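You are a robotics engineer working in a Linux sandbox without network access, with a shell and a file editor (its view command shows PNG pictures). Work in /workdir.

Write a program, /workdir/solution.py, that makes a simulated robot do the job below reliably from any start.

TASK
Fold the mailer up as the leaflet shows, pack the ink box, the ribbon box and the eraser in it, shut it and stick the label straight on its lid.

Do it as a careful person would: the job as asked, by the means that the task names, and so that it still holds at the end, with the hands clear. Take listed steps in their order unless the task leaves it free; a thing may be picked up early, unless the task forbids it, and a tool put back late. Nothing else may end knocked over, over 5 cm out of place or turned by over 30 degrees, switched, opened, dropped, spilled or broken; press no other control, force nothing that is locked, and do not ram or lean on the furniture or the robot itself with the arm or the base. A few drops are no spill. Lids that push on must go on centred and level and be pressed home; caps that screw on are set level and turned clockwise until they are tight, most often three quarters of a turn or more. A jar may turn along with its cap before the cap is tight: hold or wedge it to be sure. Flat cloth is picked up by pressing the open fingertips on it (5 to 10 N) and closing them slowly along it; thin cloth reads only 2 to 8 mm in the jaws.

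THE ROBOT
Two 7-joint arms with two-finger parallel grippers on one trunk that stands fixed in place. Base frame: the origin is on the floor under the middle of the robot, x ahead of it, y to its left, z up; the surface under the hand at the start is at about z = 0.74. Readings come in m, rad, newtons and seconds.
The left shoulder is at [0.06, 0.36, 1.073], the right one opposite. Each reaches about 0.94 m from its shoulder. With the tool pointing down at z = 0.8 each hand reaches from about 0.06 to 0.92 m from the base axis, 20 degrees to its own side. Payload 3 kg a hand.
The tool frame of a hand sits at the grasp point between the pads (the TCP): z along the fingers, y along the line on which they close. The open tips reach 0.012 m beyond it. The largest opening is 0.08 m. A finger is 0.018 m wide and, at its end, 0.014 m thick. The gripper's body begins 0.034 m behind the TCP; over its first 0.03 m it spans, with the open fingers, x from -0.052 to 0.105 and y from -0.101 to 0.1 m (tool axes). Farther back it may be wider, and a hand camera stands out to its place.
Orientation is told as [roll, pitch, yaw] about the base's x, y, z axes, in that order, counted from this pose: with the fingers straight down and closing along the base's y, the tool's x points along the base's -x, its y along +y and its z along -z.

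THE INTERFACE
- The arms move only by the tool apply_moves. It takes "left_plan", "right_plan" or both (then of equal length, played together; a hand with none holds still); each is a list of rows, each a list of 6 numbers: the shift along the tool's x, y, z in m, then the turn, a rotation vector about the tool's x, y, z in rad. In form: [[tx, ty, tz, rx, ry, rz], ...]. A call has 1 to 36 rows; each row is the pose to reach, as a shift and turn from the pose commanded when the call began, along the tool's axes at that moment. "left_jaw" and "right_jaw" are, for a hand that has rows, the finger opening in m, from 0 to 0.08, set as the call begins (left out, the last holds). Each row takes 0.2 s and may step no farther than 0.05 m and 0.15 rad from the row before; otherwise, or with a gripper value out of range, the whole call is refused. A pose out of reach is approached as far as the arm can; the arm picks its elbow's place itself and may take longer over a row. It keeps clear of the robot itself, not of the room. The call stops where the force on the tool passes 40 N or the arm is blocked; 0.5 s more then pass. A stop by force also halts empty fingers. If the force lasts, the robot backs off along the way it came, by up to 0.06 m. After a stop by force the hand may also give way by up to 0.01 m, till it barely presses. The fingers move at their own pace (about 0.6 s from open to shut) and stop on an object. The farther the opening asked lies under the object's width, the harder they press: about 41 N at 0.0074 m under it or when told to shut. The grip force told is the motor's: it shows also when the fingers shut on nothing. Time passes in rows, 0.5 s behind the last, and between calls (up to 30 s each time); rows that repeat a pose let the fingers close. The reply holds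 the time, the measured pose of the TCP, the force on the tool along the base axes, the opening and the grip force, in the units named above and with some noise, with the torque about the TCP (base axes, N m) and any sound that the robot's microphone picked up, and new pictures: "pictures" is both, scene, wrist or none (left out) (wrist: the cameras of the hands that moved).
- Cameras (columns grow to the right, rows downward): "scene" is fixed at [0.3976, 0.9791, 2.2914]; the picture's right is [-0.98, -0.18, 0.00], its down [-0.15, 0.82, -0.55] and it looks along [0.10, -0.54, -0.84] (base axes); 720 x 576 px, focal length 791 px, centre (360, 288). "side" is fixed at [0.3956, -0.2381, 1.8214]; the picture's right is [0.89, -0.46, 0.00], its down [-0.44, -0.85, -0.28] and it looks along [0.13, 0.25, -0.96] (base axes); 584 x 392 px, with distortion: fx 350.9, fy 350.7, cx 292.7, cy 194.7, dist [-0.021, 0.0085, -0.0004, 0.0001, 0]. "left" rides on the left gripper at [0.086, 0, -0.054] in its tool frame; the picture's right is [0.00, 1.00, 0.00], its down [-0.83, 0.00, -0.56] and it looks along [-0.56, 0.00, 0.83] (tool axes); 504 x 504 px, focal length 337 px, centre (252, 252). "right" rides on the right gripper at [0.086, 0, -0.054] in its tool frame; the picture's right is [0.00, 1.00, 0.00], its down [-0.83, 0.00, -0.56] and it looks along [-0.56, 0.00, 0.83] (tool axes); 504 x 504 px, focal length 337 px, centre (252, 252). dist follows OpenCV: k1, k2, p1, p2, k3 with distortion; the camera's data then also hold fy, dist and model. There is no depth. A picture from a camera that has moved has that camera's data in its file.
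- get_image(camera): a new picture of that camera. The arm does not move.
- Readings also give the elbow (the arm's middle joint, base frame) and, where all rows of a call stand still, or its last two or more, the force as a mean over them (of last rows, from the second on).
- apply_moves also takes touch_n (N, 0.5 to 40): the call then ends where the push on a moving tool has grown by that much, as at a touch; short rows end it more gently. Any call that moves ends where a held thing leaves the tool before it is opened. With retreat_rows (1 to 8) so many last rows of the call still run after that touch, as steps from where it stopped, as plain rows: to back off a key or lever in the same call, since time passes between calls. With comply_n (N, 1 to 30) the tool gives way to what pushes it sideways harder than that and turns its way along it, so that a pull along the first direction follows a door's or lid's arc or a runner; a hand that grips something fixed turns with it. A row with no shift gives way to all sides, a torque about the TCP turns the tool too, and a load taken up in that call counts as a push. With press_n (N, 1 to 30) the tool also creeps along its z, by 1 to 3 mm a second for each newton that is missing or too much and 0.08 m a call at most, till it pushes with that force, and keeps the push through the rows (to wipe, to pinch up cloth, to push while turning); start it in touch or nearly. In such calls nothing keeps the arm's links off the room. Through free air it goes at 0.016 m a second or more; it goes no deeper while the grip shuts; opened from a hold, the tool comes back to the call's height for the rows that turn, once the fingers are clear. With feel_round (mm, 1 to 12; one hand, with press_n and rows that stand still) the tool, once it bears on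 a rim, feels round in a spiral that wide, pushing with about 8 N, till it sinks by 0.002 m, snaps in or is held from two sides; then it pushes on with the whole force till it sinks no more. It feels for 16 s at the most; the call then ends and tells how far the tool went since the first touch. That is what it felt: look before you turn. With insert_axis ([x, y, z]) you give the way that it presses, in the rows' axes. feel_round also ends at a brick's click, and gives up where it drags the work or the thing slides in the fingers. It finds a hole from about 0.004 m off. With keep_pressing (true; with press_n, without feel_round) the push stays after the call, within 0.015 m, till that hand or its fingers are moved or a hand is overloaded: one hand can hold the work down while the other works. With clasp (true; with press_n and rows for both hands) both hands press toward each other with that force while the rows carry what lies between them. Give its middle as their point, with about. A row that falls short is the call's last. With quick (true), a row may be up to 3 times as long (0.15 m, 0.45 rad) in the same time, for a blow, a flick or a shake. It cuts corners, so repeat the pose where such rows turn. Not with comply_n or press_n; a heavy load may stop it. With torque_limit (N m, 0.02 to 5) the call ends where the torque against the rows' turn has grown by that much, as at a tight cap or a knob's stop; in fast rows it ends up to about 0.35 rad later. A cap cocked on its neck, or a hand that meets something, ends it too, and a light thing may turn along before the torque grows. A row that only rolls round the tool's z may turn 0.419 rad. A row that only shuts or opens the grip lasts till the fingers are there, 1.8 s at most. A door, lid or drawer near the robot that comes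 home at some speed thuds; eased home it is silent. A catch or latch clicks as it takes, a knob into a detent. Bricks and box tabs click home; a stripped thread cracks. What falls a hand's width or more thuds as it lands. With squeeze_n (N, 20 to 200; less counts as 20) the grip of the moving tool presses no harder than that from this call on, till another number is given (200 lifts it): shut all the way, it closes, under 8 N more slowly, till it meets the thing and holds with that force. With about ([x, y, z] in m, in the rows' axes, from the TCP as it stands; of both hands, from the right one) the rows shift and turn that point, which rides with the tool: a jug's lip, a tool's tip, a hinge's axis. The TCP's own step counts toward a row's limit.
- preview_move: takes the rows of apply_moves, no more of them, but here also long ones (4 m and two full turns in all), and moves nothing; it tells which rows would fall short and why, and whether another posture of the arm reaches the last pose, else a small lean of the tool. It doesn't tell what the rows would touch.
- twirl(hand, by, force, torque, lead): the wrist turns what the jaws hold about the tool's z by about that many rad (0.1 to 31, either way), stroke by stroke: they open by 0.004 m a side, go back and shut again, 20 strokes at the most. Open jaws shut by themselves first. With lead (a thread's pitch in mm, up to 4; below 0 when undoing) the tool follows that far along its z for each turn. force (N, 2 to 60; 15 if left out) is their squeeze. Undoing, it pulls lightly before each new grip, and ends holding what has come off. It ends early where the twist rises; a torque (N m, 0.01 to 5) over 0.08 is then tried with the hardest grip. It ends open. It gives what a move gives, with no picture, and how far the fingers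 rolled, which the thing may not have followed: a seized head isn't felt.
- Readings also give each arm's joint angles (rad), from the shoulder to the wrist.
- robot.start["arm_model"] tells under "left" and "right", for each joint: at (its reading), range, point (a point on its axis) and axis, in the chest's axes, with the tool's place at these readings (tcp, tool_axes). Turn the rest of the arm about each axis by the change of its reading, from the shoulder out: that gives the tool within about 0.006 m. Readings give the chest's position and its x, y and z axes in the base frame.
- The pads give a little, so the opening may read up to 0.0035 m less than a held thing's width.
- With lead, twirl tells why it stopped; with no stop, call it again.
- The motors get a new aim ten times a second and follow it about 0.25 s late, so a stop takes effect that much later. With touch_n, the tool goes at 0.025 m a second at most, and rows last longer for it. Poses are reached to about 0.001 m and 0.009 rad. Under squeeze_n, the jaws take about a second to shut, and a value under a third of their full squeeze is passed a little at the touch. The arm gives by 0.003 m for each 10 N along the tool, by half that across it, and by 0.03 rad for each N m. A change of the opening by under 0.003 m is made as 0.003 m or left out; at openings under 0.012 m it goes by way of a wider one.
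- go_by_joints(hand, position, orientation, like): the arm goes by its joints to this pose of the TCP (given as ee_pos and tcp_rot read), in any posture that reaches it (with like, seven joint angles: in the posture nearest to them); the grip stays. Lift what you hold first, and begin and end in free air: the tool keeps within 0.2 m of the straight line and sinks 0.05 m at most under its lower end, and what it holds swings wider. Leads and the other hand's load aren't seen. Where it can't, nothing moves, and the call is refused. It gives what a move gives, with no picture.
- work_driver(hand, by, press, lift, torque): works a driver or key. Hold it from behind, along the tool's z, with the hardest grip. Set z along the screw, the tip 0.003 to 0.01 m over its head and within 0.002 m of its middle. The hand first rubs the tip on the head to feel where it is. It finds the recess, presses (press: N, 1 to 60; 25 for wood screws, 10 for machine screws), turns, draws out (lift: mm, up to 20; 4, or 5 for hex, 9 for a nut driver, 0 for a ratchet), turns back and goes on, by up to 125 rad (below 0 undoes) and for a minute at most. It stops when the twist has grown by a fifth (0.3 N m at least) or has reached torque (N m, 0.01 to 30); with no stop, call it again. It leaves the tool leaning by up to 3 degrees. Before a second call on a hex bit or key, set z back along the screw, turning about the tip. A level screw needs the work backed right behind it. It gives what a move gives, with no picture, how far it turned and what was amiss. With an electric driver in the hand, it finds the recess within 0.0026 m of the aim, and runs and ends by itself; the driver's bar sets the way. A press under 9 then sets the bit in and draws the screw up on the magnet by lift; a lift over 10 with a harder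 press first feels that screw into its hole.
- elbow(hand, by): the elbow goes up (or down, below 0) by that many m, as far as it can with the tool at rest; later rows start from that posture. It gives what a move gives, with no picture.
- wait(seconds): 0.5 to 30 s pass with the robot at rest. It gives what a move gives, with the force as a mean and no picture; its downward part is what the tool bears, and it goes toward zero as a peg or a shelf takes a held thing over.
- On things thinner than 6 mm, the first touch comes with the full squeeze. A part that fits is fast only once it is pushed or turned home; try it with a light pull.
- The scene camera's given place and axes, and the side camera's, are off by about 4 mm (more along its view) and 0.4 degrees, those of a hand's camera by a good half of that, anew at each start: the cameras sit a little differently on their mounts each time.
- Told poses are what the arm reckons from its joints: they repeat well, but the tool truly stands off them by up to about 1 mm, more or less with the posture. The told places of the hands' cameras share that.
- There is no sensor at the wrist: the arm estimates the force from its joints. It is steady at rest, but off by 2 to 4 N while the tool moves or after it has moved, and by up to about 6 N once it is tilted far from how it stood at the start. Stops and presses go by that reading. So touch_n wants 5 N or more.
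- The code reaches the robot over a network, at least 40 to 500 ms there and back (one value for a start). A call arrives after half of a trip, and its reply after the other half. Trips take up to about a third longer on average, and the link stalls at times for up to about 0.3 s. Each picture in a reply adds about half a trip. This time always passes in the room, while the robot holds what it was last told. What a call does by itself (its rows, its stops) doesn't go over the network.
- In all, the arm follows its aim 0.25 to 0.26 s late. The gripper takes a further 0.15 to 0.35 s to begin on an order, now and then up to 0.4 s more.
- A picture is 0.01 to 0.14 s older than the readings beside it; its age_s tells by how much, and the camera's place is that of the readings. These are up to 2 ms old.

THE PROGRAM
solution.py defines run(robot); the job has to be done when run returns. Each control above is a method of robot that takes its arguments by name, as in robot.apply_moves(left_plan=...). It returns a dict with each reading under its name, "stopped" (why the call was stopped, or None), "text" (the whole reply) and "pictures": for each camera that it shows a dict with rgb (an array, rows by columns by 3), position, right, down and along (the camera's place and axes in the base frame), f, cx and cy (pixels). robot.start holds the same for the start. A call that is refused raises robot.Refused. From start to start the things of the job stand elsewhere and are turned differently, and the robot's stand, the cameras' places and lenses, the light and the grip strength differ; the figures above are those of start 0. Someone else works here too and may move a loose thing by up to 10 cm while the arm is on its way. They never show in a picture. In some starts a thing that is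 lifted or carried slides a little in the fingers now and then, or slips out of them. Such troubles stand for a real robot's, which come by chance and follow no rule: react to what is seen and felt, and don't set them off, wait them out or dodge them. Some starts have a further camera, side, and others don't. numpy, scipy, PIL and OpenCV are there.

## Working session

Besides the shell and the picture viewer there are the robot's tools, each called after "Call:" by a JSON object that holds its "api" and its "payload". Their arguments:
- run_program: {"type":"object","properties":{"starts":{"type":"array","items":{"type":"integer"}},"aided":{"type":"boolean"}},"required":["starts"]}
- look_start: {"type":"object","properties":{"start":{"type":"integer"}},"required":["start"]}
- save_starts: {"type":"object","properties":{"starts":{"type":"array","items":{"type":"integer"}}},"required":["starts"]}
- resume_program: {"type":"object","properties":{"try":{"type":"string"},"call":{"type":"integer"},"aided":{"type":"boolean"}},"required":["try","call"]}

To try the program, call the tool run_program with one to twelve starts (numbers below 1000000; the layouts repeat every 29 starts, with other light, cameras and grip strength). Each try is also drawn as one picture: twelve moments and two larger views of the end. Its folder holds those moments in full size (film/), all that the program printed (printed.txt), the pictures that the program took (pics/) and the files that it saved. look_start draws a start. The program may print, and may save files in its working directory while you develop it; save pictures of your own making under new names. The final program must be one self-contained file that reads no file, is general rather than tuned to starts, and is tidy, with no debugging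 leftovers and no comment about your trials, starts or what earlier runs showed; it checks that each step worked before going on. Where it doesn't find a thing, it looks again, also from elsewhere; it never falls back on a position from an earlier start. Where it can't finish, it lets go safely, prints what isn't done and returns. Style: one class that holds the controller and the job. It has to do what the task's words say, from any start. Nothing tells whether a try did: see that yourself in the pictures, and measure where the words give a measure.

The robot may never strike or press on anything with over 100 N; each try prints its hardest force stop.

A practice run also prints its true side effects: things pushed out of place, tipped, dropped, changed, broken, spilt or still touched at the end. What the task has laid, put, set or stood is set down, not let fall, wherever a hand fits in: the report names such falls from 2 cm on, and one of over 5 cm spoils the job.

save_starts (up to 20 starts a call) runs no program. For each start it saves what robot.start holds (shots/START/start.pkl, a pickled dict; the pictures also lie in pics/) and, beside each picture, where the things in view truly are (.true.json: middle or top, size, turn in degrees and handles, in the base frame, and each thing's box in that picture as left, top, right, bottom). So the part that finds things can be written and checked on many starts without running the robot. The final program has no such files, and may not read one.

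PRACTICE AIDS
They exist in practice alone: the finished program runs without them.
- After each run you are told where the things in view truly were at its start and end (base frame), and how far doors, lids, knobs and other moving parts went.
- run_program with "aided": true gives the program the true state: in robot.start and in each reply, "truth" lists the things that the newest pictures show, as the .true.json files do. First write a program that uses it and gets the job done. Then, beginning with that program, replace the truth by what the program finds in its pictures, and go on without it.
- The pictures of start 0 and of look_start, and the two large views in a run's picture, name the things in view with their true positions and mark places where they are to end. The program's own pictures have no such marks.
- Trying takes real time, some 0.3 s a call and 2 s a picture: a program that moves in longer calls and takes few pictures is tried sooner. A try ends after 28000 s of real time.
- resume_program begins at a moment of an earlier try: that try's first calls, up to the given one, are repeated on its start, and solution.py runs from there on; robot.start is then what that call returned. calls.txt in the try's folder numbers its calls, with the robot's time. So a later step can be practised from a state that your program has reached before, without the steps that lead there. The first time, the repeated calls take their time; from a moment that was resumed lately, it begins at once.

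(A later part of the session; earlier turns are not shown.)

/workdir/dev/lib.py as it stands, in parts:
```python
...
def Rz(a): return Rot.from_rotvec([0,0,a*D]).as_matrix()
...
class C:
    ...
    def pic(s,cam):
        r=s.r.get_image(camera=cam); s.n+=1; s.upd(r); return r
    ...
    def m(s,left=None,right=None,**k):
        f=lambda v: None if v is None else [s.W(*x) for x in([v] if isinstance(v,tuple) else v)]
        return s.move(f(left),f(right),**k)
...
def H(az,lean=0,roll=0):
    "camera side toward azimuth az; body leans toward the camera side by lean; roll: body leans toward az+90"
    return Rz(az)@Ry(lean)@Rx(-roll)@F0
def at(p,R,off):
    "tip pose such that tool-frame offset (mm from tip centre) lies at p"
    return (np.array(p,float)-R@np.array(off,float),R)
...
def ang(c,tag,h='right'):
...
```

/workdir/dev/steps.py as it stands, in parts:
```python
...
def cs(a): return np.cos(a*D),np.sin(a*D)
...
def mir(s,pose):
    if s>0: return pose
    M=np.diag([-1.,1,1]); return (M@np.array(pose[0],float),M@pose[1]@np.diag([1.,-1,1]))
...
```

Call:
{"api": "resume_program", "payload": {"try": "041_start16", "call": 91, "aided": true}}

```text
start 16: the program ran to its end; ended at 252 s after 27 calls; force stops 0; side effects: mo box front is still touched; mo box right inner is still touched; mo box right front ear is still touched; picture: runs/042_start16/film.png
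truly, at the start (base frame, m): mailer middle [0.454, -0.014, 0.741], turned -85.0 degrees; ink box middle [0.584, 0.256, 0.749], turned -146.0 degrees; mailer inside top [0.458, -0.014, 0.743], turned -85.0 degrees; ribbon box middle [0.611, 0.391, 0.748], turned 67.0 degrees; eraser middle [0.57, -0.343, 0.748], turned -16.0 degrees; label middle [0.652, -0.262, 0.799], turned -79.0 degrees; label feeder middle [0.689, -0.254, 0.775], turned -79.0 degrees; mailer right lid wing middle [0.621, -0.103, 0.741], turned to 0.0 degrees (shut 90.0, open 0.0); mailer right back ear middle [0.542, -0.12, 0.741], turned to 0.0 degrees (shut 90.0, open 0.0); mailer right inner wall middle [0.469, -0.198, 0.741], turned to -0.0 degrees (shut 90.0, open 0.0); mailer left lid wing middle [0.604, 0.101, 0.741], turned to 0.0 degrees (shut 90.0, open 0.0); mailer right wall top middle [0.467, -0.168, 0.741], turned to -0.0 degrees (shut 90.0, open 0.0); leaflet middle [0.882, -0.057, 0.873], turned -95.0 degrees; mailer left back ear middle [0.523, 0.104, 0.741], turned to 0.0 degrees (shut 90.0, open 0.0); mailer right outer wall middle [0.464, -0.136, 0.741], turned to -0.0 degrees (shut 90.0, open 0.0); mailer left inner wall middle [0.439, 0.17, 0.741], turned to -0.0 degrees (shut 90.0, open 0.0)
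truly, at the end (base frame, m): mailer middle [0.459, -0.013, 0.741], turned -83.0 degrees; ink box middle [0.584, 0.256, 0.749], turned -146.0 degrees; mailer inside top [0.463, -0.012, 0.743], turned -83.0 degrees; ribbon box middle [0.611, 0.391, 0.748], turned 67.0 degrees; eraser middle [0.57, -0.343, 0.748], turned -16.0 degrees; label middle [0.652, -0.262, 0.799], turned -79.0 degrees; mailer right inner wall middle [0.474, -0.141, 0.749], turned to 154.5 degrees (shut 90.0, open 0.0); mailer right outer wall middle [0.473, -0.134, 0.742], turned to 0.3 degrees (shut 90.0, open 0.0); mailer left front ear middle [0.418, 0.078, 0.769], turned to 76.5 degrees (shut 90.0, open 0.0); mailer right front ear middle [0.44, -0.109, 0.769], turned to 81.5 degrees (shut 90.0, open 0.0); mailer right wall top middle [0.477, -0.165, 0.743], turned to 14.5 degrees (shut 90.0, open 0.0); mailer right back ear middle [0.516, -0.103, 0.776], turned to 73.7 degrees (shut 90.0, open 0.0); mailer front wall middle [0.407, -0.019, 0.77], turned to 89.3 degrees (shut 90.0, open 0.0); mailer left outer wall middle [0.444, 0.109, 0.742], turned to 0.1 degrees (shut 90.0, open 0.0); mailer left back ear middle [0.494, 0.088, 0.776], turned to 74.4 degrees (shut 90.0, open 0.0); mailer left wall top middle [0.44, 0.14, 0.742], turned to -0.4 degrees (shut 90.0, open 0.0)
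truly, parts that move: mailer right lid wing turns from 90 (shut) to 0 (open) degrees: 0 at the start, 0 to 0 on the way, -0 at the end; mailer right back ear turns from 90 (shut) to 0 (open) degrees: 0 at the start, 0 to 145.1 on the way, 73.7 at the end; mailer right inner wall turns from 90 (shut) to 0 (open) degrees: -0 at the start, -0 to 154.5 on the way, 154.5 at the end; mailer left lid wing turns from 90 (shut) to 0 (open) degrees: 0 at the start, 0 to 0 on the way, -0 at the end; mailer right wall top turns from 90 (shut) to 0 (open) degrees: -0 at the start, -0.6 to 14.8 on the way, 14.5 at the end; mailer left back ear turns from 90 (shut) to 0 (open) degrees: 0 at the start, 0 to 146.6 on the way, 74.4 at the end; mailer right outer wall turns from 90 (shut) to 0 (open) degrees: -0 at the start, -0.1 to 7.8 on the way, 0.3 at the end; mailer left inner wall turns from 90 (shut) to 0 (open) degrees: -0 at the start, -0 to 0.5 on the way, 0.4 at the end
[7] pinched 2.7 [-66 -51  24] [ 2 -1  3] M(1,1,1 y-85 t0) F=90 Lbe=74 Lfe=76 Rbe=74 Rfe=74  q 1.0 0.3 -1.5 ez 1.33
[10] holder [-66 -50  24] [-2 -4 18] M(-0,1,2 y-84 t0) B=59 F=90 Lbe=74 Lfe=76  q 1.0 0.3 -1.5 ez 1.33
[15] bite z0.8 u56.6 r54.3 [226 -17   1] [9 2 0] M(-0,2,2 y-84 t0) F=90 Lbe=74 Lfe=76 Rfe=74  q 0.7 0.2 -0.3 ez 1.33
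[16] 24 [222 -17  23] [8 1 1] M(-1,2,1 y-84 t0) F=90 Lbe=74 Lfe=76 Rfe=74 Ri=11 Rt=11  q 0.6 0.2 -0.2 ez 1.34
[17] 39 [214 -17  37] [10  1  4] M(-1,2,2 y-84 t0) F=90 Lbe=74 Lfe=76 Rfe=74 Ri=24 Rt=15  q 0.5 0.3 -0.2 ez 1.35
[18] 51 [206 -17  45] [ 9 -1  7] M(-1,2,2 y-84 t0) F=90 Lbe=74 Lfe=76 Rbe=74 Rfe=74 Ri=40 Rt=11  q 0.5 0.3 -0.1 ez 1.35
[19] off [231 -18   3] [-1  0  0] M(-1,2,2 y-84 t0) B=59 F=90 Lbe=74 Lfe=76 Ri=16  q 0.7 0.2 -0.3 ez 1.33
[20] 40 [211 -17  27] [2 1 0] M(-1,2,1 y-84 t0) F=90 Lbe=74 Lfe=76 Rfe=74 Ri=34 Ro=1 Rt=10  q 0.6 0.2 -0.2 ez 1.34
[21] 70 [188 -17  43] [ 2  0 -1] M(-1,2,1 y-84 t0) F=90 Lbe=74 Lfe=76 Rbe=74 Rfe=74 Ri=59 Ro=2 Rt=13  q 0.5 0.3 -0.1 ez 1.35
[22] 100 [163 -11  51] [ 2 -1  1] M(-2,4,1 y-83 t0) F=89 Lbe=74 Lfe=76 Rbe=74 Rfe=74 Ri=84 Ro=8 Rt=11  q 0.5 0.3 -0.0 ez 1.35
[23] 136 [135   0  40] [2 2 1] M(-2,4,1 y-83 t0) F=89 Lbe=74 Lfe=76 Rbe=74 Rfe=74 Ri=126 Ro=6 Rt=10  q 0.1 0.3 0.3 ez 1.34
[24] 172 [121   0  15] [2 0 1] M(-1,4,1 y-83 t0) F=89 Lbe=74 Lfe=76 Rbe=74 Rfe=81 Ri=154 Rt=14  q -0.0 0.2 0.4 ez 1.33
```

```bash
cd /workdir; tail -4 runs/042_start16/calls.txt
cat >> dev/steps.py <<'E'
def side_b(c,s):
    h='right' if s>0 else 'left'; M=lambda L:[mir(s,p) for p in L]
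    mv=lambda L,**k: c.m(**{h:M(L)},**k)
    y=3
    mv([([x,y,z],H(-90)) for x,z in((135,32),(158,52),(180,62),(182,80),(160,80))]); ang(c,'rel',h)
    mv([([160,y,zz],H(-90)) for zz in(79,78,60,35,25,22)],**{h+'_jaw':.04})
    mv([([157,y,22],H(-90))],**{h+'_jaw':0},hold=4); ang(c,'pinch',h)
    def P(a):
        r=np.interp(a,[10,62],[0,10]); return ([93.3+63.8*cs(a)[0]-20.5*cs(r)[1],y,1.5+63.8*cs(a)[1]+20.5*cs(r)[0]],H(-90,0,-r))
    for A in(range(4,33,4),range(36,65,4)):
        mv([P(a) for a in A]); ang(c,A[-1],h)
    O=lambda x,z,r,g=80: at([x,y,z],H(-90,0,r),[0,-g/2,0])
    mv([O(122,78,-10,20)],**{h+'_jaw':.02},hold=3); ang(c,'open',h)
    mv([O(118,62,0,20),O(118,45,0,20)],step=.006); ang(c,'over',h)
    mv([O(150,75,10,20)]); ang(c,'rel',h)
    mv([O(165,65,15,20)],hold=0)
    mv([O(165,65,15),O(163,35,15),O(158,22,15)],**{h+'_jaw':.08},step=.01); ang(c,'seat',h)
    Q=lambda a,g=80: O(93.3+64*cs(a)[0]+np.interp(a,[30,90],[-1,2]),1.5+64*cs(a)[1]-np.interp(a,[30,90],[11,13]),np.interp(a,[30,80],[15,22]),g)
    for A in(range(30,61,5),range(65,93,3)):
        mv([Q(a) for a in A]); ang(c,A[-1],h)
    mv([Q(92,g) for g in(68,56,45)],**{h+'_jaw':.045},hold=3); ang(c,'g45',h)
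    mv([O(94,50,10,45),O(94,42,0,45),O(94,30,0,45)],step=.005); ang(c,'down',h)
    for g,z in((30,24),(18,21)):
        mv([O(94.8,z,0,g)],**{h+'_jaw':g/1000},step=.003,hold=2); ang(c,g,h)
    mv([O(94.8,21,0,9)],**{h+'_jaw':0},step=.002,hold=4); ang(c,'shut %.1f'%(c.last[h+'_opening']*1e3),h); print(c.last['text'][-300:])
E
cat > solution.py <<'E'
import sys; sys.path.insert(0,'/workdir/dev')
from steps import *
def run(robot):
    c=C(robot); c.Mo=np.array([.4548,-.0145,.74]); c.MR=Rz(-84.4)
    side_b(c,1)
    c.pic('scene'); c.pic('right'); c.pic('left')
E
```

```text
115 251.1 s apply_moves
116 251.2 s get_image
117 251.3 s get_image
118 251.5 s get_image
```

Call:
{"api": "resume_program", "payload": {"try": "042_start16", "call": 115, "aided": true}}

```text
start 16: the program ran to its end; ended at 280 s after 14 calls; force stops 1, the hardest at 40 N; side effects: mo box front is still touched; mo box right inner is still touched; picture: runs/043_start16/film.png
truly, at the start (base frame, m): mailer middle [0.454, -0.014, 0.741], turned -85.0 degrees; ink box middle [0.584, 0.256, 0.749], turned -146.0 degrees; mailer inside top [0.458, -0.014, 0.743], turned -85.0 degrees; ribbon box middle [0.611, 0.391, 0.748], turned 67.0 degrees; eraser middle [0.57, -0.343, 0.748], turned -16.0 degrees; label middle [0.652, -0.262, 0.799], turned -79.0 degrees; label feeder middle [0.689, -0.254, 0.775], turned -79.0 degrees; mailer right lid wing middle [0.621, -0.103, 0.741], turned to 0.0 degrees (shut 90.0, open 0.0); mailer right back ear middle [0.542, -0.12, 0.741], turned to 0.0 degrees (shut 90.0, open 0.0); mailer right inner wall middle [0.469, -0.198, 0.741], turned to -0.0 degrees (shut 90.0, open 0.0); mailer left lid wing middle [0.604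, 0.101, 0.741], turned to 0.0 degrees (shut 90.0, open 0.0); mailer right wall top middle [0.467, -0.168, 0.741], turned to -0.0 degrees (shut 90.0, open 0.0); leaflet middle [0.882, -0.057, 0.873], turned -95.0 degrees; mailer left back ear middle [0.523, 0.104, 0.741], turned to 0.0 degrees (shut 90.0, open 0.0); mailer right outer wall middle [0.464, -0.136, 0.741], turned to -0.0 degrees (shut 90.0, open 0.0); mailer left inner wall middle [0.439, 0.17, 0.741], turned to -0.0 degrees (shut 90.0, open 0.0)
truly, at the end (base frame, m): mailer middle [0.459, -0.013, 0.741], turned -84.0 degrees; ink box middle [0.584, 0.256, 0.749], turned -146.0 degrees; mailer inside top [0.463, -0.012, 0.743], turned -84.0 degrees; ribbon box middle [0.611, 0.391, 0.748], turned 67.0 degrees; eraser middle [0.57, -0.343, 0.748], turned -16.0 degrees; label middle [0.652, -0.262, 0.799], turned -79.0 degrees; mailer left front ear middle [0.418, 0.078, 0.769], turned to 76.5 degrees (shut 90.0, open 0.0); mailer right front ear middle [0.44, -0.11, 0.769], turned to 77.6 degrees (shut 90.0, open 0.0); mailer right back ear middle [0.514, -0.102, 0.776], turned to 76.0 degrees (shut 90.0, open 0.0); mailer right inner wall middle [0.473, -0.14, 0.772], turned to 133.5 degrees (shut 90.0, open 0.0); mailer right outer wall middle [0.472, -0.133, 0.75], turned to 17.5 degrees (shut 90.0, open 0.0); mailer front wall middle [0.407, -0.019, 0.77], turned to 89.5 degrees (shut 90.0, open 0.0); mailer left outer wall middle [0.445, 0.108, 0.742], turned to 0.6 degrees (shut 90.0, open 0.0); mailer right wall top middle [0.476, -0.163, 0.76], turned to 5.7 degrees (shut 90.0, open 0.0); mailer left back ear middle [0.493, 0.088, 0.776], turned to 74.4 degrees (shut 90.0, open 0.0); mailer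 back wall middle [0.524, -0.006, 0.767], turned to 61.4 degrees (shut 90.0, open 0.0)
truly, parts that move: mailer right lid wing turns from 90 (shut) to 0 (open) degrees: 0 at the start, 0 to 0 on the way, -0 at the end; mailer right back ear turns from 90 (shut) to 0 (open) degrees: 0 at the start, 0 to 87.4 on the way, 76 at the end; mailer right inner wall turns from 90 (shut) to 0 (open) degrees: -0 at the start, -0 to 154.5 on the way, 133.5 at the end; mailer left lid wing turns from 90 (shut) to 0 (open) degrees: 0 at the start, 0 to 0 on the way, 0 at the end; mailer right wall top turns from 90 (shut) to 0 (open) degrees: -0 at the start, -0.9 to 14.8 on the way, 5.7 at the end; mailer left back ear turns from 90 (shut) to 0 (open) degrees: 0 at the start, 0 to 74.4 on the way, 74.4 at the end; mailer right outer wall turns from 90 (shut) to 0 (open) degrees: -0 at the start, -0.1 to 64 on the way, 17.5 at the end; mailer left inner wall turns from 90 (shut) to 0 (open) degrees: -0 at the start, -0 to 0.5 on the way, 0.4 at the end
[1] rel [160   3  80] [-1  0  0] M(-1,3,1 y-83 t0) F=89 Lbe=74 Lfe=76 Rbe=74 Rfe=76 Ri=80 Ro=1 Rt=1  q -0.0 0.4 0.3 ez 1.36
[3] pinch [156   3  22] [-1 -1  0] M(-1,3,2 y-84 t0) F=89 Lbe=74 Lfe=76 Rbe=74 Rfe=76 Ri=86 Ro=1 Rt=2  q -0.0 0.2 0.3 ez 1.33
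[4] 32 [146   3  55] [ 0  2 -4] M(-0,3,2 y-84 t0) F=88 Lbe=74 Lfe=76 Rbe=74 Rfe=81 Ri=62 Ro=31 Rt=2  q -0.1 0.4 0.5 ez 1.35
[5] 64 [117   3  78] [3 0 0] M(-0,4,2 y-84 t0) F=89 Lbe=74 Lfe=76 Rbe=74 Rfe=87 Ri=37 Ro=64 Rt=-1  q -0.3 0.5 0.7 ez 1.36
[6] open [112   3  76] [ 1 -1  1] M(-0,3,2 y-84 t0) F=89 Lbe=74 Lfe=76 Rbe=74 Rfe=84 Ri=80 Ro=40 Rt=2  q -0.4 0.6 0.8 ez 1.35
[7] over [111   4  50] [ 9 -3 16] M(-1,3,1 y-84 t0) F=89 Lbe=74 Lfe=76 Rbe=67 Rfe=78 Ri=118 Ro=20 Rt=4  q -0.2 0.4 0.6 ez 1.34
[8] rel [139   3  76] [-1  0 -1] M(-1,3,1 y-84 t0) F=89 Lbe=74 Lfe=76 Rbe=68 Rfe=78 Ri=80 Ro=21 Rt=2  q 0.1 0.3 0.2 ez 1.36
[10] seat [119   3  32] [ 0 -1  2] M(-1,3,1 y-84 t0) F=89 Lbe=74 Lfe=76 Rbe=68 Rfe=76 Ri=87 Ro=12  q 0.2 0.2 0.1 ez 1.33
[11] 60 [88  3 57] [1 0 1] M(-1,3,1 y-84 t0) F=88 Lbe=74 Lfe=76 Rbe=74 Rfe=77 Ri=122 Ro=21 Rt=5  q 0.3 0.2 0.0 ez 1.34
[12] 92 [55  3 67] [-1  0  1] M(-1,3,2 y-84 t0) B=61 F=89 Lbe=74 Lfe=76 Rbe=87 Rfe=87 Ri=130 Ro=31 Rt=5  q 0.4 0.2 0.0 ez 1.33
[13] g45 [71  3 60] [0 0 1] M(-1,3,1 y-84 t0) F=89 Lbe=74 Lfe=76 Rbe=81 Rfe=80 Ri=131 Ro=24 Rt=5  q 0.4 0.2 -0.0 ez 1.33
[14] !! [72  4 45] [ 2 -1  5] M(-1,4,2 y-84 t0) B=61 F=90 Lbe=74 Lfe=76 Rbe=76 Rfe=78 Ri=134 Ro=17 Rt=6 STOP in row 9 (right hand): the force on the tool passed its limit at 40 N (the readings are from q -0.5 0.4 0.9 ez 1.33
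```

```bash
cd /workdir; ls; cat solution.py
```

```text
dev
pics
runs
shots
solution.py
start0
tmp
import sys; sys.path.insert(0,'/workdir/dev')
from steps import *
def run(robot):
    c=C(robot); c.Mo=np.array([.4548,-.0145,.74]); c.MR=Rz(-84.4)
    side_b(c,1)
    c.pic('scene'); c.pic('right'); c.pic('left')
```

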